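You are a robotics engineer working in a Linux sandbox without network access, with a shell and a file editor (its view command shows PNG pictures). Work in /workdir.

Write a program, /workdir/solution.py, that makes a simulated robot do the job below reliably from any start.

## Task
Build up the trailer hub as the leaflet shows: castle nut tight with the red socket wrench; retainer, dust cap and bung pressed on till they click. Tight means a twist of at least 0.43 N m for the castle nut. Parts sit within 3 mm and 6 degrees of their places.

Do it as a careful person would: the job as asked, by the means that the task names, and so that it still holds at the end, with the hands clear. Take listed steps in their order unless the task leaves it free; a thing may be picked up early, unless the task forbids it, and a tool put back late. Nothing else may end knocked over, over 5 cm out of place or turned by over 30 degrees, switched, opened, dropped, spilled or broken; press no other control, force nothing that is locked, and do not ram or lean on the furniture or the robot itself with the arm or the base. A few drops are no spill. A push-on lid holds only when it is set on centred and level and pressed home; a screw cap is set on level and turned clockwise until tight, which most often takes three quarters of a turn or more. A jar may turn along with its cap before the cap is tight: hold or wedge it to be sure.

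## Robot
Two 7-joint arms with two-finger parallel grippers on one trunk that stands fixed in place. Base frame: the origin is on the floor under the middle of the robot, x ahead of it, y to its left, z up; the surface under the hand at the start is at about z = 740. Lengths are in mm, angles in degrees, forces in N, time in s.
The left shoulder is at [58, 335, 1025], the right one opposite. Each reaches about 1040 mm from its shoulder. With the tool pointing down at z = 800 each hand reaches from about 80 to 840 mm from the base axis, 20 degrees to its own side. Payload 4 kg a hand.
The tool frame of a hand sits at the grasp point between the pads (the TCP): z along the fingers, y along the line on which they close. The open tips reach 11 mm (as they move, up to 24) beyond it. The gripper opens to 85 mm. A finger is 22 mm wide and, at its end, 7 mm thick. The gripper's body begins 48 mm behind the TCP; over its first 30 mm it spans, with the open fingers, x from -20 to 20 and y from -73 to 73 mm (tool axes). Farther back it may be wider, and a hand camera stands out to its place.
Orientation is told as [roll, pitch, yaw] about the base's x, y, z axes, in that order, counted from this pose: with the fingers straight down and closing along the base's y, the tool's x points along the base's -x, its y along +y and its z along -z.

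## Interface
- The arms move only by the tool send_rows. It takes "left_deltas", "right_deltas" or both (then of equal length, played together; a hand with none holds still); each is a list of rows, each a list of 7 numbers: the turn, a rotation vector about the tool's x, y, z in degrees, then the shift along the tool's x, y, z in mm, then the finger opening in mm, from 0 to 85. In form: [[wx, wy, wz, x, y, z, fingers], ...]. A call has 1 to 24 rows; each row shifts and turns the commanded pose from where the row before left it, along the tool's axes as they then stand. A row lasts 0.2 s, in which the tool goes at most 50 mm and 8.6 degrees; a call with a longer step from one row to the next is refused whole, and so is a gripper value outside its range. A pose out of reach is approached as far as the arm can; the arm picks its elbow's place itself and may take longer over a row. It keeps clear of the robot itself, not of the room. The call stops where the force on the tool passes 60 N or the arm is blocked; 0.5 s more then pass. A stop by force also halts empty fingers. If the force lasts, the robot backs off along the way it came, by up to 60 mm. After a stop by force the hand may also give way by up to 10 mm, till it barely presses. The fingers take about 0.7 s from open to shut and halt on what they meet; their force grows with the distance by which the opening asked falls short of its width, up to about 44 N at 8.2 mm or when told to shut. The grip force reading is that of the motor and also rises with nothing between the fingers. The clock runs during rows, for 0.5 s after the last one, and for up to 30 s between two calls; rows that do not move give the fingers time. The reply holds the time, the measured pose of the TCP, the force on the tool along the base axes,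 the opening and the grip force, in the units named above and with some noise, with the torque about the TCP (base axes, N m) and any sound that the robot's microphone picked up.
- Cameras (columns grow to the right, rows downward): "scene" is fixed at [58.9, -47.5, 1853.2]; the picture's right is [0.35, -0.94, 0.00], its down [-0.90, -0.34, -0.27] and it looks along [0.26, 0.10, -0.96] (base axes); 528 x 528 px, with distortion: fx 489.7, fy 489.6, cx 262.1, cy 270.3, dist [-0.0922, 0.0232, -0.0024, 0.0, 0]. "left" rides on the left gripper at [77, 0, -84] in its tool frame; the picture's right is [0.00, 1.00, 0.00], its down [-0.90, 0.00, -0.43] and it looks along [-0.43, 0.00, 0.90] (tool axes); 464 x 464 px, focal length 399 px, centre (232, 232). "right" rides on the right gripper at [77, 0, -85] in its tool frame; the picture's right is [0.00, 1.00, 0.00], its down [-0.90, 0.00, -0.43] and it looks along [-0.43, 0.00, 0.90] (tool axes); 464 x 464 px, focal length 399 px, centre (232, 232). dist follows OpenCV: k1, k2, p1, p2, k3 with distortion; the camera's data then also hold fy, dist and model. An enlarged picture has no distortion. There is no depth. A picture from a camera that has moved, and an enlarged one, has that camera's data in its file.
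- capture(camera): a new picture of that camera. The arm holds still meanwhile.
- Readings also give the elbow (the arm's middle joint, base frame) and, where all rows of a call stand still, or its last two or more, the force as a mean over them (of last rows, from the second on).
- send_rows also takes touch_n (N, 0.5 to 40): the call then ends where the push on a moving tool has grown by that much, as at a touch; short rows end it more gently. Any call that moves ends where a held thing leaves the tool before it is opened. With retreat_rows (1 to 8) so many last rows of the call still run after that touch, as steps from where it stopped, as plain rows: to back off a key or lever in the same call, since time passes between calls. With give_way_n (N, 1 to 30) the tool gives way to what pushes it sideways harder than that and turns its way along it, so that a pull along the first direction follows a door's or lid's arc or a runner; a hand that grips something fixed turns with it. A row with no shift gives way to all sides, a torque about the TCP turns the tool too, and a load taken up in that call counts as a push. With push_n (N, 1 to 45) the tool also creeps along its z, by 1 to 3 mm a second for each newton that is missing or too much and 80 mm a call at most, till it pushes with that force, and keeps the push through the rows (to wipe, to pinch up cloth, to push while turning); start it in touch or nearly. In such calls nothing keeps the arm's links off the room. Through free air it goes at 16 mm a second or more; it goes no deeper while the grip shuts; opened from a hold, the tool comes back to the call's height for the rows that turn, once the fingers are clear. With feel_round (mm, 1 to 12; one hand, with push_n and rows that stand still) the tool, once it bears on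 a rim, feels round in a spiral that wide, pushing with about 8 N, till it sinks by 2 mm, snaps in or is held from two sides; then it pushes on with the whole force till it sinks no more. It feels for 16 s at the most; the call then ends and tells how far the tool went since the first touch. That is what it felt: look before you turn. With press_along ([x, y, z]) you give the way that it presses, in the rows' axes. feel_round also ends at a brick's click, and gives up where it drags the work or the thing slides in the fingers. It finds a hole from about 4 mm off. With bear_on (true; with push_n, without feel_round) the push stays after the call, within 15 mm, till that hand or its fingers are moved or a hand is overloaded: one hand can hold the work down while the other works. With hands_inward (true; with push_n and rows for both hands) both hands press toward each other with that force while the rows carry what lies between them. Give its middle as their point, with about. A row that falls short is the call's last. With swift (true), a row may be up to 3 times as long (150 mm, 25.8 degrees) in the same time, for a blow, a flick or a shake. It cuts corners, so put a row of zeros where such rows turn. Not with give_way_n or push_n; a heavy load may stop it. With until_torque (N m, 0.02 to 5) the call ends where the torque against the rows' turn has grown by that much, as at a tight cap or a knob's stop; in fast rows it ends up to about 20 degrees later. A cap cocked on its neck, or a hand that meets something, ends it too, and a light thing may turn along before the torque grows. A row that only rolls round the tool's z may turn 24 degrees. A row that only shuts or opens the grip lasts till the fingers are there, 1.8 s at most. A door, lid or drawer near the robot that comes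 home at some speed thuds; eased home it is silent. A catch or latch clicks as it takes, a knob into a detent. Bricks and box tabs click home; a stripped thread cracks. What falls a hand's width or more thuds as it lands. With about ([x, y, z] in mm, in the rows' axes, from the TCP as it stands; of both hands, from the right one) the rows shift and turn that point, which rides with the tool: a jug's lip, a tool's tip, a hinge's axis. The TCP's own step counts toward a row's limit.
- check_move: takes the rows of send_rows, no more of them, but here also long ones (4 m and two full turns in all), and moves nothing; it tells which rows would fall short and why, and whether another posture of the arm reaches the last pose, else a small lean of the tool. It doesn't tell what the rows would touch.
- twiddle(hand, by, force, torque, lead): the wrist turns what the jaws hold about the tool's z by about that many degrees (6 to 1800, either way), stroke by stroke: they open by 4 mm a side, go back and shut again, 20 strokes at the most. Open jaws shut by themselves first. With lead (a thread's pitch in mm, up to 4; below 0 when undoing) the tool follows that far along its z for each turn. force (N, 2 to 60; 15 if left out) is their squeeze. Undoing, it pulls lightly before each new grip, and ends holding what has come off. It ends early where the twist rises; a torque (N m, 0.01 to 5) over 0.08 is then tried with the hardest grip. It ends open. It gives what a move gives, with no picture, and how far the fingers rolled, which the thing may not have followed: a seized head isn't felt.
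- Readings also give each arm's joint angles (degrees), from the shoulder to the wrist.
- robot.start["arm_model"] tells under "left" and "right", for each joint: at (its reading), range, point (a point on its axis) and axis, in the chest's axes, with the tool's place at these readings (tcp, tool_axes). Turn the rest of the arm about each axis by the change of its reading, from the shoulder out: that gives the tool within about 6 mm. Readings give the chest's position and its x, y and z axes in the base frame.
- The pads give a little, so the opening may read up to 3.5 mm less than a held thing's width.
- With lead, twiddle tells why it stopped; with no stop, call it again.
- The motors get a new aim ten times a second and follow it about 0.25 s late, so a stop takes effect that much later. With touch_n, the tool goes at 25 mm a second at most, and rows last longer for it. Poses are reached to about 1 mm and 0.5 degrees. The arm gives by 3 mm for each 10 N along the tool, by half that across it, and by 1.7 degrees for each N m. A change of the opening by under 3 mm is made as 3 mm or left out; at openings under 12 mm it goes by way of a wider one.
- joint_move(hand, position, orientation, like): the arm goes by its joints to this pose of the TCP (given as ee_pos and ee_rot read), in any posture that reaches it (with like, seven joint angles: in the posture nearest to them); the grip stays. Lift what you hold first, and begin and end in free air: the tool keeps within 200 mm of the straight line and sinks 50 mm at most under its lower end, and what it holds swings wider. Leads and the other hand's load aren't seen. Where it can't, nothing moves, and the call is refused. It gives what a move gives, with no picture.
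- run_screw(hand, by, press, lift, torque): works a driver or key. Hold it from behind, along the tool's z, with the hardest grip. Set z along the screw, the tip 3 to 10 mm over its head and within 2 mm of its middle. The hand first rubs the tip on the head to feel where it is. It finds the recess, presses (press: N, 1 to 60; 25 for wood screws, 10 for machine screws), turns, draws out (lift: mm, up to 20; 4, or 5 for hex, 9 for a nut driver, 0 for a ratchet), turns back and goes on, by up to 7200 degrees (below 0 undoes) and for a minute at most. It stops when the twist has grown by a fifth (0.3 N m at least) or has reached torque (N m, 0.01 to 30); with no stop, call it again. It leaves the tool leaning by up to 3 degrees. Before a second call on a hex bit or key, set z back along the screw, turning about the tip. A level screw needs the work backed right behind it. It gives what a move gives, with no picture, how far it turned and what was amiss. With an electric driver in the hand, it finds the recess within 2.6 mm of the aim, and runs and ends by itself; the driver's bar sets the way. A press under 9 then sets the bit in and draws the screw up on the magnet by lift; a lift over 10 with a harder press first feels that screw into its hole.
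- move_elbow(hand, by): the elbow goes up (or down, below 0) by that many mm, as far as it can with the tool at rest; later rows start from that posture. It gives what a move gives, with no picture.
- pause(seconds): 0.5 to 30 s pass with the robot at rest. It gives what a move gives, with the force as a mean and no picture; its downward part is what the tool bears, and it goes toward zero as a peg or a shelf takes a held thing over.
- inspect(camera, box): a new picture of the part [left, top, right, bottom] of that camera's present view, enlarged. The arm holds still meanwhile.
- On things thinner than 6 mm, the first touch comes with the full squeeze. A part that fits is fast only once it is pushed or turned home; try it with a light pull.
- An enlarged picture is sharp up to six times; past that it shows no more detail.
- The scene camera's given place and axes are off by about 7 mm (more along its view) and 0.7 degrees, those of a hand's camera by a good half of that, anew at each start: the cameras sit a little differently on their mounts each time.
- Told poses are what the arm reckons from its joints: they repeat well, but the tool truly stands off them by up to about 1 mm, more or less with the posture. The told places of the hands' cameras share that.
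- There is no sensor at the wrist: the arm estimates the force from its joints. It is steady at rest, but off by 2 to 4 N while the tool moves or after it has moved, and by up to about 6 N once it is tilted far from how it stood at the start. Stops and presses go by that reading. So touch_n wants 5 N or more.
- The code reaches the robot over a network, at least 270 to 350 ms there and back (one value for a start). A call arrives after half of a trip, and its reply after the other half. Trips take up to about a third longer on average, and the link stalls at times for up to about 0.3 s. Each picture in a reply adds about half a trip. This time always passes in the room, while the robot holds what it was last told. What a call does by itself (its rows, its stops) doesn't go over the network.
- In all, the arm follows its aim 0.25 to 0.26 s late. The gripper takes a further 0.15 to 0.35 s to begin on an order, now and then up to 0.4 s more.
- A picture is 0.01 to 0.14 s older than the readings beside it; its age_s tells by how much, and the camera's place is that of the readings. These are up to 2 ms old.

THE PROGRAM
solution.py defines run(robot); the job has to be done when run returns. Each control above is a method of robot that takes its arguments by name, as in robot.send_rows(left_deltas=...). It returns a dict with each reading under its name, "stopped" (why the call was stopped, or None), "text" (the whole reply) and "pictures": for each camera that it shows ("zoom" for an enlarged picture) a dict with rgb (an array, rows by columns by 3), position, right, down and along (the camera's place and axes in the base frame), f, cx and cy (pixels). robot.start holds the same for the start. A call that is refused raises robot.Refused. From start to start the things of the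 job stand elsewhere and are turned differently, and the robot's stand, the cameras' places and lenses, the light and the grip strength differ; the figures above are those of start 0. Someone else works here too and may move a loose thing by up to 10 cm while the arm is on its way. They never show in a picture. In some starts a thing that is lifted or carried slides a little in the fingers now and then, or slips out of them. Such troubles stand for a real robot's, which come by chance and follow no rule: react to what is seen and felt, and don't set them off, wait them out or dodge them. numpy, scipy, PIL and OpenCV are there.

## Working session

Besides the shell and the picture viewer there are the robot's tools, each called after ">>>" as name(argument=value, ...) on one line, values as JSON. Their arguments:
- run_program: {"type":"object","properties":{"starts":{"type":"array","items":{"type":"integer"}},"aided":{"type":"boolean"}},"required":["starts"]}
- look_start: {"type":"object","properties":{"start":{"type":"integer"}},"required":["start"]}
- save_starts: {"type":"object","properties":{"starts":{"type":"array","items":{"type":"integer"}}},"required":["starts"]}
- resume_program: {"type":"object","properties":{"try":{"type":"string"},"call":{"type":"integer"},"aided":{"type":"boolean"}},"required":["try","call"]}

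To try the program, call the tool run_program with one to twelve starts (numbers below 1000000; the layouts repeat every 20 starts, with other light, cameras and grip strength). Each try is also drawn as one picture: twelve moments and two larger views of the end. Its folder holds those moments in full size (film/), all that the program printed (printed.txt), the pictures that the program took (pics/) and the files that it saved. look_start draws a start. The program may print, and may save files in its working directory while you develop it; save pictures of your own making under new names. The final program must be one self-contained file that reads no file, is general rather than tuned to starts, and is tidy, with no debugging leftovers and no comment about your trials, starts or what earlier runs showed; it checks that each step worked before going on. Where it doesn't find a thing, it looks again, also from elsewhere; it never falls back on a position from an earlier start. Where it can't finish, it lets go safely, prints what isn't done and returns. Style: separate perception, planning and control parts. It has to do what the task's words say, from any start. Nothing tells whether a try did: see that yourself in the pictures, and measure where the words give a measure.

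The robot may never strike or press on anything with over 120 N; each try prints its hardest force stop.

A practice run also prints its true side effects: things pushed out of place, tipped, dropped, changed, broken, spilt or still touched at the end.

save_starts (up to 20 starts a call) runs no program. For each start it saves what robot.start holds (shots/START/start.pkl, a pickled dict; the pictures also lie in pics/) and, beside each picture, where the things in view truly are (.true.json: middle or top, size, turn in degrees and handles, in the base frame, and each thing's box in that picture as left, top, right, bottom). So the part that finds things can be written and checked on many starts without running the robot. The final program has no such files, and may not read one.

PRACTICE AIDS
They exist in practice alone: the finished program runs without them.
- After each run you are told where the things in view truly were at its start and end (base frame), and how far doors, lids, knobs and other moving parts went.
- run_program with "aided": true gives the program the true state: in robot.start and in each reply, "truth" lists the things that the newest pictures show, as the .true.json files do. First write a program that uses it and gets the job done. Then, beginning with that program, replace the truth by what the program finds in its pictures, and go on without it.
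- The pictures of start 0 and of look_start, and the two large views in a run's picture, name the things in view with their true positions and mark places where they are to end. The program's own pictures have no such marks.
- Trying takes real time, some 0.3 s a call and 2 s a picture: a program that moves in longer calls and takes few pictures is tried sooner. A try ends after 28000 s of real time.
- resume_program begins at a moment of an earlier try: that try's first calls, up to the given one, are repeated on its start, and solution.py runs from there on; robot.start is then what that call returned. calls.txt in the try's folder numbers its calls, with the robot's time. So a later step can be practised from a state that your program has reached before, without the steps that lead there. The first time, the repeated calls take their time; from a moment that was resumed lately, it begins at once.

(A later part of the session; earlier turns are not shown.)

```bash
cd /workdir; cat src/a_head.py src/b_things.py src/c_see.py
```

```text
"""Build up a trailer hub on its spindle with a two-armed robot.

The file has five parts: the things of the job, perception, planning, control, and the job itself.
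Lengths are in mm, angles in degrees, forces in N and twists in N m. Places are in the base frame.
"""
from copy import copy
from dataclasses import dataclass, field, replace
from functools import cached_property, partial

import cv2
import numpy as np
from scipy import ndimage
from scipy.optimize import least_squares
from scipy.spatial.transform import Rotation

TABLE_Z = 740.0
UP = np.array([0.0, 0.0, 1.0])


def vec(*values):
    return np.array(values, float)


def turn(rotation_vector):
    return Rotation.from_rotvec(rotation_vector, degrees=True).as_matrix()


def turn_of(matrix):
    return Rotation.from_matrix(matrix).as_rotvec(degrees=True)


def heading(angle):
    """The level unit vector that points at this angle from the x axis."""
    return vec(np.cos(np.radians(angle)), np.sin(np.radians(angle)), 0)


def bearing_of(vector):
    return float(np.degrees(np.arctan2(vector[1], vector[0])))


def wrap(angle, period=360.0):
    return (angle + period / 2) % period - period / 2


def apart(a, b):
    """The distance of two places, seen from above."""
    return float(np.hypot(a[0] - b[0], a[1] - b[1]))


def at_height(place, z):
    return vec(place[0], place[1], z)


def unit(vectors):
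    return vectors / np.linalg.norm(vectors, axis=-1, keepdims=True)


def angle_between(a, b):
    return float(np.degrees(np.arccos(np.clip(a @ b, -1, 1))))


def grid(*axes):
    """Every combination of the values along the given axes, one to a row."""
    return np.stack(np.meshgrid(*axes, indexing="ij"), -1).reshape(-1, len(axes)).astype(float)


def span(half, step):
    count = int(round(half / step))
    return np.arange(-count, count + 1) * step


# ======================================================================================
# The things of the job
# ======================================================================================
# An outline lists points on a thing's edges, from the middle of its foot. A row holds the point,
# the edge's direction there and, where the edge is the side of a round rod, the rod's signed radius.

def ring(radius, z, centre=(0, 0), count=48, start=0.0, end=360.0):
    angles = np.radians(start + (end - start) * (np.arange(count) + 0.5) / count)
    cos, sin, zero = np.cos(angles), np.sin(angles), np.zeros(count)
    return np.stack([centre[0] + radius * cos, centre[1] + radius * sin, zero + z,
                     -sin, cos, zero, zero], 1)


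def line(start, end, count, radius=0.0):
    points = np.linspace(start, end, count)
    along = np.tile(unit(points[-1] - points[0]), (count, 1))
    return np.column_stack([points, along, np.full(count, radius)])


def rod(start, end, count, radius):
    return np.vstack([line(start, end, count, radius), line(start, end, count, -radius)])


def around(outline, times):
    """The outline, repeated evenly about the upright axis."""
    turns = [turn(UP * 360 * i / times) for i in range(times)]
    return np.vstack([np.column_stack([outline[:, :3] @ t.T, outline[:, 3:6] @ t.T, outline[:, 6]])
                      for t in turns])


def annulus(inner, outer, z):
    return np.vstack([ring(outer, z), ring(inner, z)])


@dataclass(frozen=True, eq=False)
class Kind:
    """What one thing looks like, and how it is held and fitted. Heights count from its foot."""
    name: str
    height: float
    bulk: tuple                   # (x, y, radius, height) of upright cylinders that enclose it
    outline: np.ndarray
    zones: tuple                  # (inner radius, outer radius, materials, share) as seen from above
    period: float = 0.0           # the turn after which it looks the same; 0 for a round thing
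    stand: float = 0.0            # how far over the table it is laid out
    width: float = 0.0            # between the pads
    squeeze: float = 0.0          # the opening to ask for, to hold it
    tips: float = 0.0             # how low the finger tips reach when they hold it
    skew: float = 0.0             # its yaw less the hand's, when held
    held_outline: np.ndarray = None
    seat: float = 0.0             # the height of its place on the spindle, over the table
    entry: float = 0.0            # it is well onto the spindle once it is this low
    press_opening: float = None   # the opening at which the finger tips bear on its top
    clicks: bool = False


SEAL = Kind(
    "grease seal", 8, ((0, 0, 25, 8),), annulus(17.06, 24.54, 8),
    ((0, 14, "table", 0.7), (18, 23.5, "brown", 0.8), (28, 33, "table", 0.6)),
    width=49, squeeze=38, tips=1.5, seat=50.5, entry=85)
LARGE_BEARING = Kind(
    "large bearing", 15, ((0, 0, 22, 15),), annulus(13.32, 17.1, 15),
    ((0, 11.5, "table dark", 0.8), (14, 16.5, "steel wood", 0.8), (18, 21.5, "wood gold", 0.35),
     (27, 32, "table", 0.6)),
    width=42.8, tips=1.5, seat=58.5, entry=85, press_opening=28)
HUB = Kind(
    "hub casting", 70,
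    ((0, 0, 29, 70), (0, 0, 66, 33), (51, 0, 7, 61), (-51, 0, 7, 61), (0, 51, 7, 61), (0, -51, 7, 61)),
    np.vstack([annulus(23.44, 27.9, 70), around(ring(4.9, 60.3, (50.85, 0), 16), 4)]),
    ((22, 42, "blue", 0.7), (90, 100, "table", 0.4)),
    period=90, width=56.4, tips=45, skew=45, seat=50, entry=60)
SMALL_BEARING = Kind(
    "small bearing", 15, ((0, 0, 20, 15),), annulus(11.24, 18.63, 15),
    ((0, 9, "table", 0.8), (12, 14, "steel", 0.8), (14, 17.5, "steel", 0.9), (22, 26, "table", 0.75)),
    width=38.8, tips=8, seat=100, entry=120, press_opening=19)
WASHER = Kind(
    "spindle washer", 4, ((0, 0, 17, 4),), annulus(9.16, 16.27, 4),
    ((10, 15.5, "steel", 0.8), (19, 26, "wood", 0.8)),
    stand=18, width=31.9, tips=0.7, seat=115, entry=128, press_opening=19)
NUT = Kind(
    "castle nut", 14, ((0, 0, 14, 14),),
    around(np.vstack([line((12.11, -4.5, 14), (12.11, 4.5, 14), 9), ring(8.28, 14, (0, 0), 5, -12, 12)]), 6),
    ((8.5, 12, "gold", 0.7), (17, 22, "table", 0.75)),
    period=60, width=24, tips=6, skew=30, seat=119.5, entry=134)
WRENCH = Kind(
    "red socket wrench", 78,
    ((0, 0, 18, 78),) + tuple((x, 0, 9, 76) for x in (-52, -38, -24, 24, 38, 52)),
    np.vstack([ring(11.12, 78), around(rod((16, 0, 68), (56, 0, 68), 14, 6.92), 2)]),
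    ((0, 9, "steel wood dark table", 0.8), (14, 28, "red", 0.16), (40, 56, "red", 0.07)),
    period=180, width=35.5, tips=18, skew=206, seat=120, entry=126,
    held_outline=np.vstack([rod((18, 0, 68), (52, 0, 68), 20, 6.92), ring(18, 36, (0, 0), 20, -80, 10),
                            ring(18, 0, (0, 0), 20, -80, 20)]))
RETAINER = Kind(
    "nut retainer", 12, ((0, 0, 17.5, 12),), annulus(5.32, 16.88, 12),
    ((6.5, 16, "dark", 0.85), (20, 25, "table", 0.75)),
    width=33.3, tips=2, seat=125, entry=134, press_opening=14, clicks=True)
CAP = Kind(
    "dust cap", 38, ((0, 0, 25, 38),), np.vstack([ring(19.63, 38), ring(8.89, 37)]),
    ((0, 6.5, "table dark black blue", 0.8), (9.5, 12, "steel", 0.85), (12, 18.5, "steel", 0.9),
     (21, 25, "steel dark", 0.2), (32, 38, "table", 0.5)),
    width=43.7, tips=14, seat=116, entry=122, press_opening=19, clicks=True)
BUNG = Kind(
    "rubber bung", 14, ((0, 0, 13, 14),), ring(12.97, 13.5, count=72),
    ((0, 11.5, "red", 0.95), (17, 22, "table", 0.85)),
    width=25.5, squeeze=21.5, tips=7.5, seat=149, entry=157, press_opening=0, clicks=True)
SPINDLE = Kind(
    "spindle", 143,
    ((0, 0, 13, 143), (0, 0, 23, 58), (0, 0, 72, 10))
    + tuple((x, y, 29, 18) for x in (-50, 50) for y in (-50, 50)),
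    around(np.vstack([ring(9.4, 11.2, (54, 54), 24), line((70, -62, 10), (70, 62, 10), 12)]), 4),
    ((28, 62, "dark black", 0.8), (102, 112, "table", 0.5)), period=90)
SPINDLE_TIP = ring(3.5, SPINDLE.height, count=24)
STAND_RADIUS = 43
THREAD_PITCH = 2.0

PARTS = (SEAL, LARGE_BEARING, HUB, SMALL_BEARING, WASHER, NUT, RETAINER, CAP, BUNG)
LOOSE = PARTS + (WRENCH,)


@dataclass(frozen=True)
class Thing:
    """A thing as it was seen: the middle of its foot, its axes, and how well it matched (0 to 1)."""
    kind: Kind
    pos: np.ndarray
    rot: np.ndarray = field(default_factory=lambda: np.eye(3))
    match: float = 0.0

    @property
    def yaw(self):
        return bearing_of(self.rot[:, 0])

    @property
    def axis(self):
        return self.rot[:, 2]

    @property
    def top(self):
        return self.pos + self.axis * self.kind.height

    def moved(self, shift=(0, 0, 0), rotation=(0, 0, 0), about=None):
        """Turned about a point (its top, if none is given) and shifted, along the frame's axes."""
        about, rot = self.top if about is None else about, turn(rotation)
        return replace(self, pos=about + rot @ (self.pos - about) + shift, rot=rot @ self.rot)

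    def seen_from(self, pose):
        return replace(self, pos=(self.pos - pose.pos) @ pose.rot, rot=pose.rot.T @ self.rot)

    def carried_by(self, pose):
        return replace(self, pos=pose.pos + pose.rot @ self.pos, rot=pose.rot @ self.rot)


# ======================================================================================
# Perception
# ======================================================================================

# Colours as (log red/green, log blue/green, log green), counted from the table's colour.
SWATCHES = {
    "table": ((0, 0, 0.15), (0, 0, -0.25), (-0.02, 0, -0.65), (0, 0.06, -1.0)),
    "steel": ((0.14, 0.22, 0.65), (0.14, 0.22, 0.3), (0.15, 0.2, 0), (0.24, 0.14, 0), (0.24, 0.14, 0.4)),
    "dark": ((0.13, 0.24, -0.3), (0.13, 0.24, -0.85), (0.18, 0.16, -0.7)),
    "black": ((0.1, 0.2, -1.6), (0.2, 0.05, -1.4), (0.15, 0.2, -2.3)),
    "brown": ((0.45, 0.05, -0.4), (0.5, 0.05, -0.8), (0.65, 0.05, -0.7)),
    "red": ((1.17, 0.1, -0.5), (1.17, 0.1, -1.2)),
    "blue": ((-0.05, 0.43, -0.1), (-0.08, 0.45, -0.6), (-0.08, 0.45, -1.2)),
    "wood": ((0.28, -0.06, 0.35), (0.3, -0.08, 0)),
    "gold": ((0.2, -0.3, 0.55), (0.35, -0.6, 0.3), (0.45, -0.7, -0.3), (0.25, -0.5, -0.9)),
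}
COLOUR_WEIGHTS = vec(1, 1, 0.25)
TABLE_HUE = vec(-0.16, -0.21)
WORK_AREA = (vec(150, -660), vec(950, 660))
GOOD_MATCH = 0.6


class View:
    """One picture with its camera; `correction` shifts and turns the camera along its own axes."""

    def __init__(self, picture, correction=np.zeros(6)):
        self.rgb = np.asarray(picture["rgb"])
        self.focal = picture["f"]
        self.centre = vec(picture["cx"], picture["cy"]) - 0.5
        self.told_pos = np.asarray(picture["position"], float)
        self.told_rot = np.stack([picture["right"], picture["down"], picture["along"]], 1)
        self.correct(correction)

    def correct(self, correction):
        self.pos = self.told_pos + self.told_rot @ correction[:3]
        self.rot = self.told_rot @ turn(correction[3:])

    def seen_from(self, pose):
        """This view, with its camera given in the frame of a hand."""
        view = copy(self)
        view.pos, view.rot = (self.pos - pose.pos) @ pose.rot, pose.rot.T @ self.rot
        return view

    def project(self, points):
        local = (points - self.pos) @ self.rot
        return self.centre + self.focal * local[..., :2] / np.maximum(local[..., 2:], 1.0)

    def pixels_per_mm(self, point):
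        return self.focal / max((point - self.pos) @ self.rot[:, 2], 1.0)

    def shows(self, pixels, margin=3):
        size = vec(*self.rgb.shape[1::-1])
        return np.all((pixels >= margin) & (pixels <= size - 1 - margin), axis=-1)

    def from_above(self, image, z, step):
        """`image` laid onto the level z over the work area: rows along x, columns along y."""
        low, high = WORK_AREA
        camera = np.array([[self.focal, 0, self.centre[0]], [0, self.focal, self.centre[1]], [0, 0, 1]])
        plane = np.stack([vec(0, step, 0), vec(step, 0, 0), vec(*low, z) - self.pos], 1)
        size = tuple(int(n) for n in (high - low)[::-1] / step)
        return cv2.warpPerspective(image, camera @ self.rot.T @ plane, size,
                                   flags=cv2.INTER_LINEAR | cv2.WARP_INVERSE_MAP)

    @cached_property
    def logs(self):
        return cv2.GaussianBlur(np.log(self.rgb.astype(np.float32) + 8), (0, 0), 0.7)

    @cached_property
    def materials(self):
        """For each material a mask of the pixels whose colour is nearest to it."""
        red, green, blue = cv2.split(self.logs)
        colours = np.dstack([red - green, blue - green, green])
        sample, hue = colours[::4, ::4].reshape(-1, 3), TABLE_HUE
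        brightness = np.median(sample[:, 2])
        for width in (0.18, 0.12, 0.08, 0.06):
            near = sample[np.linalg.norm(sample[:, :2] - hue, axis=1) < width]
            if len(near) > 100:
                hue, brightness = np.median(near[:, :2], axis=0), np.median(near[:, 2])
        colours = ((colours - vec(*hue, brightness)) * COLOUR_WEIGHTS).astype(np.float32)
        misfits = [np.min([np.square(colours - np.float32(COLOUR_WEIGHTS * swatch)) @ np.ones(3, np.float32)
                           for swatch in swatches], axis=0) for swatches in SWATCHES.values()]
        nearest = np.argmin(misfits, axis=0)
        return {name: (nearest == i).astype(np.float32) for i, name in enumerate(SWATCHES)}

    @cached_property
    def shades(self):
        """The picture on a scale on which grain is about as strong in the dark as in the light."""
        return cv2.GaussianBlur(np.sqrt(self.rgb.astype(np.float32) + 4), (0, 0), 0.8)

    def gradients(self, blur):
        image = cv2.GaussianBlur(self.shades, (0, 0), blur) if blur else self.shades
        return [cv2.Sobel(image, cv2.CV_32F, dx, 1 - dx, scale=1 / 8) for dx in (1, 0)]

    @cached_property
    def grain(self):
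        """The slope that noise alone gives."""
        across, down = self.gradients(0)
        return max(float(np.percentile(np.sqrt((across ** 2 + down ** 2).sum(2)), 35)), 0.01)

    def edge_field(self, blur):
        """Edge directions as doubled angles, near unit length at a clear edge."""
        across, down = self.gradients(blur)
        xx, yy, xy = (across * across).sum(2), (down * down).sum(2), (across * down).sum(2)
        return np.dstack([xx - yy, 2 * xy]) / (xx + yy + (4 * self.grain) ** 2)[..., None]

    @cached_property
    def fine_edges(self):
        return self.edge_field(0)

    def agreement(self, edges, pixels, normals):
        """How well the edges at these pixels lie across the normals, from -1 to 1."""
        last = np.array(edges.shape[1::-1]) - 1
        column, row = np.moveaxis(np.clip(np.rint(pixels).astype(int), 0, last), -1, 0)
        x, y = normals.T
        return (edges[row, column] * np.stack([x * x - y * y, 2 * x * y], 1)).sum(-1) * self.shows(pixels)


def trace(view, outline, thing):
    """An outline's points and directions in the base frame, for a thing as `view` sees it."""
    points = thing.pos + outline[:, :3] @ thing.rot.T
    along = outline[:, 3:6] @ thing.rot.T
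    return points + outline[:, 6:] * unit(np.cross(along, points - view.pos)), along


def normals_in(view, points, along):
    return unit(view.project(points + 0.1 * along) - view.project(points))[:, ::-1] * (1, -1)


def search(view, outline, guess, step, shifts, rotations=((0, 0, 0),), about=None):
    """The best of the given shifts and turns of `guess`, judged by the edges under its outline."""
    edges = view.edge_field(max(0.0, 0.5 * step * view.pixels_per_mm(guess.top) - 0.5))
    best = replace(guess, match=-1.0)
    for rotation in rotations:
        turned = guess.moved(rotation=rotation, about=about)
        points, along = trace(view, outline, turned)
        pixels = view.project(points + shifts[:, None])
        scores = view.agreement(edges, pixels, normals_in(view, points, along)).mean(1)
        if scores.max() > best.match:
            best = replace(turned.moved(shifts[scores.argmax()]), match=float(scores.max()))
    return best


def nearest_edges(view, outline, thing, reach):
    """For each point of the outline: the nearest clear edge across it, its normal, and whether one is there."""
    points, along = trace(view, outline, thing)
    pixels, normals = view.project(points), normals_in(view, points, along)
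    offsets = span(reach + 1, 0.25)
    probes = (pixels[:, None] + normals[:, None] * offsets[:, None]).astype(np.float32)
    profiles = cv2.remap(view.shades, probes[..., 0], probes[..., 1], cv2.INTER_CUBIC)
    slopes = np.linalg.norm(profiles[:, 4:] - profiles[:, :-4], axis=2)
    peaks = slopes * (slopes >= ndimage.maximum_filter1d(slopes, 5, axis=1))
    peaks[:, [0, -1]] = 0
    offsets = offsets[2:-2]
    choice = (np.sqrt(peaks) * np.exp(-(offsets / reach) ** 2)).argmax(1)
    targets = pixels + normals * offsets[choice, None]
    return targets, normals, (peaks.max(1) > 0) & (view.agreement(view.fine_edges, targets, normals) > 0.4)


def misfit(view, outline, thing, edges):
    targets, normals, found = edges
    return ((view.project(trace(view, outline, thing)[0]) - targets) * normals).sum(1)[found]


def match_of(view, outline, thing):
    """The share of the outline that lies on edges of the picture."""
    slack = max(0.8, 0.3 * view.pixels_per_mm(thing.top))
    errors = misfit(view, outline, thing, nearest_edges(view, outline, thing, 2 * slack))
    return float((np.abs(errors) < slack).sum() / len(outline))


def refine(view, outline, guess, free):
    """Fit an outline to the picture. `free` names what may change: shifts xyz, turns XYZ."""
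    chosen = ["xyzXYZ".index(letter) for letter in free]

    def changed(thing, values):
        change = np.zeros(6)
        change[chosen] = values
        return thing.moved(change[:3], change[3:])

    thing, scale = guess, view.pixels_per_mm(guess.top)
    for reach in (1.2, 0.8, 0.6, 0.5):
        edges = nearest_edges(view, outline, thing, max(1.5, reach * scale))
        if edges[2].sum() < 0.2 * len(outline):
            return replace(thing, match=0.0)
        solved = least_squares(lambda v: np.r_[misfit(view, outline, changed(thing, v), edges), 0.1 * v],
                               np.zeros(len(chosen)), loss="cauchy", f_scale=max(0.5, 0.12 * scale))
        thing = changed(thing, solved.x)
    return replace(thing, match=match_of(view, outline, thing))


def level_shifts(half, step):
    return grid(span(half, step), span(half, step), [0])


def locate(view, guess, half):
    """Fit a thing that stands upright within `half` of the guess."""
    kind = guess.kind
    size = np.hypot(*kind.outline[:, :2].T).max()
    coarse = 2.5 if size > 30 else 1.0
    yaws = span(kind.period / 2, np.degrees(1.3 * coarse / size))
    thing = search(view, kind.outline, guess, coarse, level_shifts(half, coarse), np.outer(yaws, UP))
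    if size > 30:
        thing = search(view, kind.outline, thing, 0.75, level_shifts(3, 0.75), np.outer(span(3, 1), UP))
    return refine(view, kind.outline, thing, "xyZ" if kind.period else "xy")


def colour_peaks(view, kind, foot_z, count=3):
    """The places whose colours look most like the kind, with a score from 0 to 1."""
    step = 1.5 if kind.zones[-1][1] < 45 else 3.0
    z = foot_z + kind.outline[0, 2]
    score = 1.0
    for inner, outer, materials, share in kind.zones:
        mask = sum(view.materials[name] for name in materials.split())
        radii = np.hypot(*np.meshgrid(span(outer, step), span(outer, step)))
        kernel = ((radii >= inner) & (radii <= outer)).astype(np.float32)
        covered = cv2.filter2D(view.from_above(mask, z, step), -1, kernel / kernel.sum())
        score = score * np.clip(2 * covered / share - 1, 0, 1)
    score = cv2.GaussianBlur(score, (0, 0), 1.0)
    peaks = []
    for _ in range(count):
        _, value, _, (column, row) = cv2.minMaxLoc(score)
        if value < 0.2:
            break
        plateau = ndimage.label(score > 0.9 * value)[0]
        middle = ndimage.center_of_mass(plateau == plateau[row, column])
        peaks.append((vec(*(WORK_AREA[0] + step * vec(*middle)), foot_z), value))
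        cv2.circle(score, (column, row), int(kind.zones[-1][1] / step), 0, -1)
    return peaks


def spot(view, kinds):
    """Everything in a wide view that looks like one of the kinds, best first."""
    things = []
    for kind in kinds:
        for pos, colour in colour_peaks(view, kind, TABLE_Z + kind.stand):
            thing = locate(view, Thing(kind, pos), 20 if kind.period >= 90 else 4)
            things.append(replace(thing, match=np.sqrt(thing.match) * colour))
    return sorted(things, key=lambda thing: -thing.match)


def locate_held(view, guess, opening):
    """Fit a held thing in the hand's frame. It may have slid along the pads or swung between them."""
    kind = guess.kind
    outline = kind.outline if kind.held_outline is None else kind.held_outline
    if kind.squeeze:
        squash = min(1.0, opening / kind.width)
        outline = outline * (1, squash, 1, 1, squash, 1, 1)
    pads = guess.pos + guess.axis * min(kind.tips + 8, kind.height)
    spins = span(15, 3) if kind.period else [0]
    free = "xyzZ" if kind.period else "xyz"
    steady = search(view, outline, guess, 0.75, grid(span(3, 0.75), span(1.5, 0.75), span(3, 0.75)),
                    grid([0], [0], spins))
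    steady = refine(view, outline, steady, free)
    swung = search(view, outline, guess, 1.0, grid(span(8, 1), [0], span(12, 1.5) + 3),
                   grid([0], span(24, 3), spins[::2]), pads)
    swung = max((refine(view, outline, start, free + "Y") for start in (steady, swung)),
                key=lambda thing: thing.match)
    dbg('   held', steady.pos - guess.pos, round(steady.match, 2), 'swung', swung.pos - guess.pos, round(swung.match, 2), 'ang', round(angle_between(swung.axis, guess.axis), 1))
    if swung.match > steady.match + 0.1 or (swung.match >= steady.match - 0.02
                                            and angle_between(swung.axis, steady.axis) > 3):
        return swung
    return steady


def locate_on_spindle(view, kind, axis):
    """Fit a part that is on the spindle, at its place or anywhere above it."""
    guess = Thing(kind, at_height(axis, TABLE_Z + kind.seat))
    heights = np.arange(-3, SPINDLE.height + 14 - kind.seat, 0.6)
    yaws = span(kind.period / 2, 1.5 if kind is HUB else 4)
    thing = search(view, kind.outline, guess, 0.5, grid([-0.5, 0, 0.5], [-0.5, 0, 0.5], heights),
                   np.outer(yaws, UP))
    thing = refine(view, kind.outline, thing, "xyzZ" if kind.period else "xyz")
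    sight = unit(thing.top - view.pos)
    along = (axis[:2] - thing.pos[:2]) @ sight[:2] / (sight[:2] @ sight[:2])
    dbg('   on spindle', kind.name, thing.pos - guess.pos, round(thing.match, 2), 'along', round(along, 1), 'tilt', round(angle_between(refine(view, kind.outline, thing, "xyzXY").axis, UP), 1))
    return thing.moved(sight * np.clip(along, -3, 3))


def locate_tip(view, spindle, half):
    tip = search(view, SPINDLE_TIP, spindle, 0.3, level_shifts(half, 0.3))
    return refine(view, SPINDLE_TIP, tip, "xy")


def calibrate(plates, tips, spindle):
    """A hand camera's correction and the spindle's place, from its plate and tip seen from all sides."""
    def placed(values):
        for view in plates + tips:
            view.correct(values[:6])
        return spindle.moved((*values[6:8], 0), UP * values[8])

    def solve(values, fits):
        edges = [(view, outline, nearest_edges(view, outline, fit, 1.5)) for view, outline, fit in fits]

        def errors(trial):
            thing = placed(trial)
            return np.concatenate([misfit(view, outline, thing, found) / view.pixels_per_mm(thing.pos)
                                   for view, outline, found in edges]
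                                  + [trial[:6] * (0.03, 0.03, 0.03, 1, 1, 1)])

        return least_squares(errors, values, loss="soft_l1", f_scale=0.4).x

    fits = []
    for view in plates:
        fit = search(view, SPINDLE.outline, spindle, 2.0, grid(span(20, 2), span(20, 2), span(12, 4)),
                     np.outer(span(3, 1.5), UP))
        fit = search(view, SPINDLE.outline, fit, 0.7, grid(span(3, 0.7), span(3, 0.7), span(4, 1)))
        fits.append((view, SPINDLE.outline, refine(view, SPINDLE.outline, fit, "xyzXYZ")))
    values = solve(np.zeros(9), fits)
    for _ in range(2):
        thing = placed(values)
        fits = ([(view, SPINDLE.outline, refine(view, SPINDLE.outline, thing, "xyz")) for view in plates]
                + [(view, SPINDLE_TIP, locate_tip(view, thing, 2.4)) for view in tips])
        values = solve(values, [entry for entry in fits if entry[2].match > 0.5])
    thing = placed(values)
    dbg('   calib', values, [round(f.match, 2) for _, _, f in fits], [locate_tip(v, thing, 2.4).pos[:2] - thing.pos[:2] for v in tips])
    return values[:6], replace(thing, match=float(np.mean([fit.match for _, _, fit in fits])))


def leaflet_foot(views, behind_x):
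    """The two ends of the line on which the leaflet stands, or None."""
    step = 4.0
    table, light = (np.max([view.from_above(view.materials[name], TABLE_Z, step) for view in views], axis=0)
                    > 0.5 for name in ("table", "steel"))
    sheet = (light & ~table).astype(np.uint8)
    sheet[:max(0, int((behind_x - WORK_AREA[0][0]) / step))] = 0
    sheet = cv2.morphologyEx(sheet, cv2.MORPH_CLOSE, np.ones((3, 3), np.uint8))
    contours = cv2.findContours(sheet, cv2.RETR_EXTERNAL, cv2.CHAIN_APPROX_SIMPLE)[0]
    largest = max(contours, key=cv2.contourArea, default=None)
    if largest is None or cv2.contourArea(largest) * step ** 2 < 15000:
        return None
    corners = WORK_AREA[0] + step * cv2.approxPolyDP(cv2.convexHull(largest), 3, True)[:, 0, ::-1]
    edges = [(a, b) for a, b in zip(corners, np.roll(corners, 1, axis=0))
             if a[0] + b[0] < 2 * corners[:, 0].mean()]
    return max(edges, key=lambda edge: abs(edge[0][1] - edge[1][1]), default=None)
```

```bash
cd /workdir; cat src/d_plan.py src/e_control.py
```

```text
# ======================================================================================
# Planning
# ======================================================================================

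HAND_DOWN = np.diag([-1.0, 1.0, -1.0])
TRAVEL_Z = 960.0
WRIST_TO_TCP = 309.5
UPPER_ARM = 420.8
ROLL_RANGE = (18.0, 332.0)
PALM_DEPTH = 46.0
FINGER_ROOM = 20.0


@dataclass(frozen=True)
class Pose:
    """A hand's pose: the yaw counts on through full turns, the lean is a turn about the hand's axes."""
    pos: np.ndarray
    yaw: float
    lean: np.ndarray = field(default_factory=lambda: np.zeros(3))

    @property
    def rot(self):
        return turn(UP * self.yaw) @ HAND_DOWN @ turn(self.lean)

    def shifted(self, shift):
        return replace(self, pos=self.pos + shift)

    def at(self, z):
        return replace(self, pos=at_height(self.pos, z))

    def leaned(self, angle):
        return replace(self, lean=vec(0, angle, 0))

    def towards(self, other, share):
        return Pose(self.pos + share * (other.pos - self.pos), self.yaw + share * (other.yaw - self.yaw),
                    self.lean + share * (other.lean - self.lean))


@dataclass(frozen=True)
class Reach:
    """Where one arm works at ease. A roll is the wrist's turn, from one end of its range."""
    sign: int

    @property
    def shoulder(self):
        return vec(58, 335 * self.sign, 1025)

    def azimuth(self, place):
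        return bearing_of(place[:2] - self.shoulder[:2])

    def pose(self, pos, roll):
        return Pose(np.asarray(pos, float), self.azimuth(pos) + self.sign * roll)

    def roll(self, pose):
        return self.sign * (pose.yaw - self.azimuth(pose.pos))

    def yaws(self, place, yaw, period):
        """The yaws within the wrist's range that equal `yaw` up to the period."""
        choices = yaw % period + period * np.arange(-720 // period, 720 // period)
        rolls = self.sign * (choices - self.azimuth(place))
        return choices[(rolls >= ROLL_RANGE[0]) & (rolls <= ROLL_RANGE[1])]

    def nearest_yaw(self, place, yaw, period, roll=180.0):
        wanted = self.pose(place, roll).yaw
        return float(min(self.yaws(place, yaw, period), key=lambda choice: abs(choice - wanted)))

    def allows(self, pose):
        """The arm is neither stretched nor folded, and the elbow stays ahead of the shoulder."""
        wrist = pose.pos - WRIST_TO_TCP * pose.rot[:, 2] - self.shoulder
        return 266 <= np.linalg.norm(wrist) <= 722 and np.linalg.norm(wrist - UPPER_ARM * UP) >= 350

    def eased(self, pose, most=28.0):
        """The pose with the least change of lean that the arm allows, or None."""
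        for change in sorted(span(most, 1.0), key=abs):
            if self.allows(pose.leaned(pose.lean[1] + change)):
                return pose.leaned(pose.lean[1] + change)
        return None

    def swing(self, start, end, share):
        """A pose on the way from start to end, along an arc about the shoulder."""
        azimuth, radius = (1 - share) * self.polar(start.pos) + share * self.polar(end.pos)
        between = start.towards(end, share)
        return replace(between, pos=at_height(self.shoulder + radius * heading(azimuth), between.pos[2]))

    def polar(self, place):
        return vec(self.azimuth(place), apart(place, self.shoulder))

    @property
    def rest(self):
        return self.pose(vec(430, 560 * self.sign, 1050), 180)

    def lookouts(self, round_number):
        """Poses from which the hand's camera covers this arm's half of the table; each round has others."""
        shift = (0, 70, -60)[round_number % 3]
        places = ((450, 390, 1060, 0), (600, 390, 1100, 25.5), (600, 130, 1100, 25.5), (450, 130, 1060, 0))
        return [Pose(vec(x + abs(shift) / 2, self.sign * (y + shift), z), self.sign * 180.0).leaned(lean)
                for x, y, z, lean in places]


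def finger_reach(opening):
    """How far the finger tips stand out beyond the TCP; they move on an arc as they close."""
    return 11 + (np.sqrt(57.15 ** 2 - (opening / 2 - 4.9) ** 2) - 43) * 13 / 13.9


def cylinders_of(thing):
    """Rows of x, y, top z and radius."""
    bulk = np.array(thing.kind.bulk, float)
    return np.column_stack([thing.pos + bulk[:, [0, 1, 3]] @ turn(UP * thing.yaw).T, bulk[:, 2]])


def leaflet_cylinders(foot):
    """The leaflet as a sheet that leans back from its foot line."""
    start, end = (at_height(corner, TABLE_Z) for corner in sorted(foot, key=lambda corner: corner[1]))
    slope = UP + 0.45 * unit(np.cross(end - start, UP))
    points = np.linspace(start, end, 30)[:, None] + np.linspace(5, 265, 14)[:, None] * slope
    return np.column_stack([points.reshape(-1, 3), np.full(30 * 14, 8.0)])


def clearance(pose, opening, cylinders):
    """The least gap between the open hand and the cylinders."""
    half = opening / 2
    boxes = np.array([(-12, 12, half + 14, finger_reach(opening) + 3), (-17, 17, half + 30, -18),
                      (-21, 21, max(65, half + 35), -45), (-56, 100, 25, -80), (-42, 42, 42, -92),
                      (30, 82, 52, -126)])
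    back, front, side, bottom = boxes.T[:, :, None]
    x, y, z = ((cylinders[:, :3] - pose.pos) @ pose.rot).T
    beside = np.hypot(np.maximum(np.maximum(back - x, x - front), 0), np.maximum(np.abs(y) - side, 0))
    return float(np.maximum(beside - cylinders[:, 3], z - bottom).min())


def grasp_pose(thing, yaw, lean):
    """The pose in which the finger tips close on the thing at the height that suits it."""
    kind = thing.kind
    pose = Pose(thing.pos, yaw).leaned(lean)
    tips = thing.pos + UP * (kind.tips + 11 * abs(np.sin(np.radians(lean))))
    return replace(pose, pos=tips - finger_reach(kind.width) * pose.rot[:, 2])


def grasp_choices(reach, thing, cylinders):
    """The grasps that an arm can make, as (merit, pose): roomy, upright and at ease is best."""
    kind = thing.kind
    period = kind.period or 10
    wanted = thing.yaw - kind.skew if kind.period else reach.pose(thing.pos, 180).yaw
    choices = []
    for yaw in reach.yaws(thing.pos, wanted, period):
        poses = (grasp_pose(thing, yaw, lean) for lean in sorted(span(18, 1.0), key=abs))
        pose = next((pose for pose in poses if reach.allows(pose)), None)
        if pose is None or reach.eased(pose.at(TRAVEL_Z)) is None:
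            continue
        gap = clearance(pose, kind.width + FINGER_ROOM, cylinders)
        merit = (min(gap, 25) + 3 * min(gap - 6, 0) - 1.2 * abs(pose.lean[1])
                 - 0.02 * abs(reach.roll(pose) - 180) - 0.02 * abs(apart(thing.pos, reach.shoulder) - 480))
        choices.append((merit, pose))
    return choices


def carrying_pose(hold, foot, yaw):
    """The pose in which a held thing stands upright with its foot at the given place."""
    pose = Pose(foot, yaw).leaned(np.degrees(np.arctan2(hold.axis[0], -hold.axis[2])))
    return replace(pose, pos=foot - pose.rot @ hold.pos)


def skew_of(hold):
    """A held thing's yaw less the hand's."""
    return hold.carried_by(carrying_pose(hold, np.zeros(3), 0.0)).yaw


# ======================================================================================
# Control
# ======================================================================================

class Trouble(Exception):
    """A step can't be done."""


class Slipped(Trouble):
    """The held thing has left the fingers."""


class Arm:
    """One arm with its gripper and camera. `pose` is where it is, `aim` where it was last sent."""

    def __init__(self, robot, side):
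        self.robot, self.side = robot, side
        self.reach = Reach(1 if side == "left" else -1)
        self.correction = np.zeros(6)
        self.asked_opening = 85.0
        self.clicked = False
        self.carrying = False
        self.read(robot.start)
        self.aim = self.pose
        self.mount = View(robot.start["pictures"][side]).seen_from(self.pose)

    # ---- readings and pictures

    def read(self, reply):
        def reading(name):
            return np.asarray(reply[f"{self.side}_{name}"], float)

        self.joints, self.force = reading("joint angles"), reading("contact_force")
        self.twist, self.opening = float(reading("moment")[2]), float(reading("opening"))
        self.clicked |= any(line.startswith("heard") and ("snap" in line or "click" in line)
                            for line in reply.get("text", "").splitlines())
        pos, turned = reading("ee_pos"), Rotation.from_euler("xyz", reading("ee_rot"), degrees=True)
        rough_yaw = self.reach.pose(pos, 175 - self.joints[6]).yaw
        yaw = rough_yaw + wrap(2 * np.degrees(np.arctan2(*turned.as_quat()[2:])) - rough_yaw)
        self.pose = Pose(pos, yaw, turn_of(Pose(pos, yaw).rot.T @ turned.as_matrix() @ HAND_DOWN))

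    def look(self):
        return View(self.robot.capture(camera=self.side)["pictures"][self.side], self.correction)

    def look_at(self, point, radius):
        """An enlarged picture of what lies within the radius of a point."""
        local = (point - self.pose.pos) @ self.pose.rot
        size = self.mount.rgb.shape[0]
        half = min((radius + 7) * self.mount.pixels_per_mm(local), size / 2)
        middle = np.clip(self.mount.project(local), half, size - half)
        box = [int(round(value)) for value in (*(middle - half), *(middle + half))]
        return View(self.robot.inspect(camera=self.side, box=box)["pictures"]["zoom"], self.correction)

    # ---- plain moves

    def take_reply(self, reply):
        """Note a reply. Tells whether the call was stopped."""
        self.read(reply)
        stopped = reply.get("stopped")
        if stopped:
            self.aim = self.pose
            dbg('   stop', self.pose.pos, self.force, stopped[:90]) if 'as much as was asked' not in stopped else None
        if stopped and self.carrying and "left the tool" in stopped:
            raise Slipped("it slipped from the fingers")
        return bool(stopped)

    def send(self, rows, **options):
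        rows = [[float(value) for value in (*row, self.asked_opening)] for row in rows]
        return self.take_reply(self.robot.send_rows(**{f"{self.side}_deltas": rows}, **options))

    def follow(self, path, step=45.0, turn_step=8.0, **options):
        """Go along path(0..1) in rows no longer than the steps. Tells whether it was stopped."""
        samples = [path(share) for share in np.linspace(0, 1, 9)]
        longest = max(max(np.linalg.norm(b.pos - a.pos) / step,
                          np.linalg.norm(turn_of(a.rot.T @ b.rot)) / turn_step)
                      for a, b in zip(samples, samples[1:]))
        poses = [path(share) for share in np.linspace(0, 1, max(1, int(np.ceil(8 * longest))) + 1)]
        rows = [(*turn_of(a.rot.T @ b.rot), *((b.pos - a.pos) @ a.rot)) for a, b in zip(poses, poses[1:])]
        for first in range(0, len(rows), 24):
            self.aim = poses[min(first + 24, len(rows))]
            if self.send(rows[first:first + 24], **options):
                return True
        return False

    def move(self, target, **options):
        return self.follow(partial(self.aim.towards, target), **options)

    def feel_to(self, target, touch=8.0, step=4.0):
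        """Move gently till the hand touches something. Tells whether it did."""
        return self.move(target, step=step, touch_n=touch)

    def settle(self, target, within=0.35):
        """Trim away what is left between the hand and a target close by, in free air."""
        for _ in range(4):
            self.aim = self.pose
            if (apart(self.pose.pos, target.pos) < within and abs(self.pose.pos[2] - target.pos[2]) < 2 * within
                    and np.linalg.norm(turn_of(self.pose.rot.T @ target.rot)) < 1.5 * within):
                break
            self.move(target)
        self.aim = target

    def set_fingers(self, opening):
        self.asked_opening = opening
        self.send([np.zeros(6)])

    def rise(self, z=TRAVEL_Z, step=30.0):
        """Go straight up to at least this height, leaning only as far as the reach asks for."""
        for _ in range(3):
            if self.pose.pos[2] > z - 4:
                return
            target = self.aim.at(z)
            self.move(self.reach.eased(target) or target, step=step)
            self.aim = self.pose

    def travel(self, target):
        """Go over everything on the table to a pose that lies at least as high as TRAVEL_Z."""
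        self.rise(min(target.pos[2], TRAVEL_Z + 30))
        for _ in range(3):
            self.follow(partial(self.reach.swing, self.pose, target))
            missed = np.linalg.norm(self.pose.pos - target.pos) > 10 or abs(self.pose.yaw - target.yaw) > 5
            if not missed and abs(self.joints[2]) < 75:
                return
            dbg('   posture', self.pose.pos, target.pos, self.joints)
            self.straighten()
        if missed:
            raise Trouble(f"the {self.side} arm doesn't get to {np.round(target.pos)}")

    def straighten(self):
        """Bring the elbow back over the line from shoulder to hand."""
        azimuth = self.reach.azimuth(self.pose.pos)
        roll = float(np.clip(self.reach.roll(self.pose), *ROLL_RANGE))
        pose = self.reach.pose(at_height(self.reach.shoulder + 470 * heading(azimuth), 1080), roll)
        try:
            self.take_reply(self.robot.joint_move(
                hand=self.side, position=pose.pos.tolist(), orientation=[0.0, 0.0, float(wrap(pose.yaw))],
                like=[-self.reach.sign * azimuth, 25.0, 0.0, 70.0, 0.0, 85.0, 180 - roll]))
        except self.robot.Refused:
            pass
        self.aim = self.pose

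    def park(self):
        if np.linalg.norm(self.pose.pos - self.reach.rest.pos) > 15:
            self.travel(self.reach.rest)

    # ---- moves in contact

    def feel_for_hole(self, width, push=10.0):
        """Feel round on a rim till the held thing sinks in."""
        self.send([np.zeros(6)] * 4, push_n=push, feel_round=width, press_along=(-UP @ self.pose.rot).tolist())
        self.aim = self.pose

    def press(self, force, until_click=False):
        """Push straight down from a touch, giving way sideways, till nothing yields any more at this force.

        Gives the height of the hand under the load, and comes back off it.
        """
        start, idle = self.aim, self.force
        self.clicked = False
        for _ in range(30):
            before, load = self.pose.pos[2], self.force - idle
            sideways = np.clip(0.35 * load[:2], -2, 2)
            deeper = np.clip((force - load[2]) / 1.4, 0.5, 5)
            stopped = self.move(self.aim.shifted((*sideways, -deeper)))
            dbg('     press', self.pose.pos, self.force, self.opening, self.clicked) if VERBOSE else None
            at_rest = self.force[2] - idle[2] > force - 2 and before - self.pose.pos[2] < 0.3
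            if stopped or at_rest or (until_click and self.clicked) or start.pos[2] - self.pose.pos[2] > 35:
                break
        lowest = self.pose.pos[2]
        dbg('   pressed', self.pose.pos, self.force, self.opening, self.clicked)
        self.move(start.shifted(5 * UP), step=10.0)
        self.aim = self.pose
        return lowest

    def turn_about(self, axis, angle, **options):
        """Turn the hand about the upright line through a place."""
        start = self.aim

        def path(share):
            offset = turn(UP * angle * share) @ (start.pos - axis)
            return replace(start, pos=axis + offset, yaw=start.yaw + angle * share)

        return self.follow(path, **options)

    def twiddle(self, angle, force):
        """Turn a nut clockwise in the fingers, stroke by stroke. Gives how far they turned."""
        reply = self.robot.twiddle(hand=self.side, by=float(angle), force=force, lead=THREAD_PITCH)
        self.read(reply)
        self.aim, self.asked_opening = self.pose, min(85.0, self.opening)
        dbg('   twiddle', self.pose.pos, self.pose.lean, self.joints[6], {k: v for k, v in reply.items() if not k.startswith(('left', 'right', 'chest', 'text', 'pictures', 'truth'))})
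        return abs(float(reply.get("fingers rolled", 0.0)))
```

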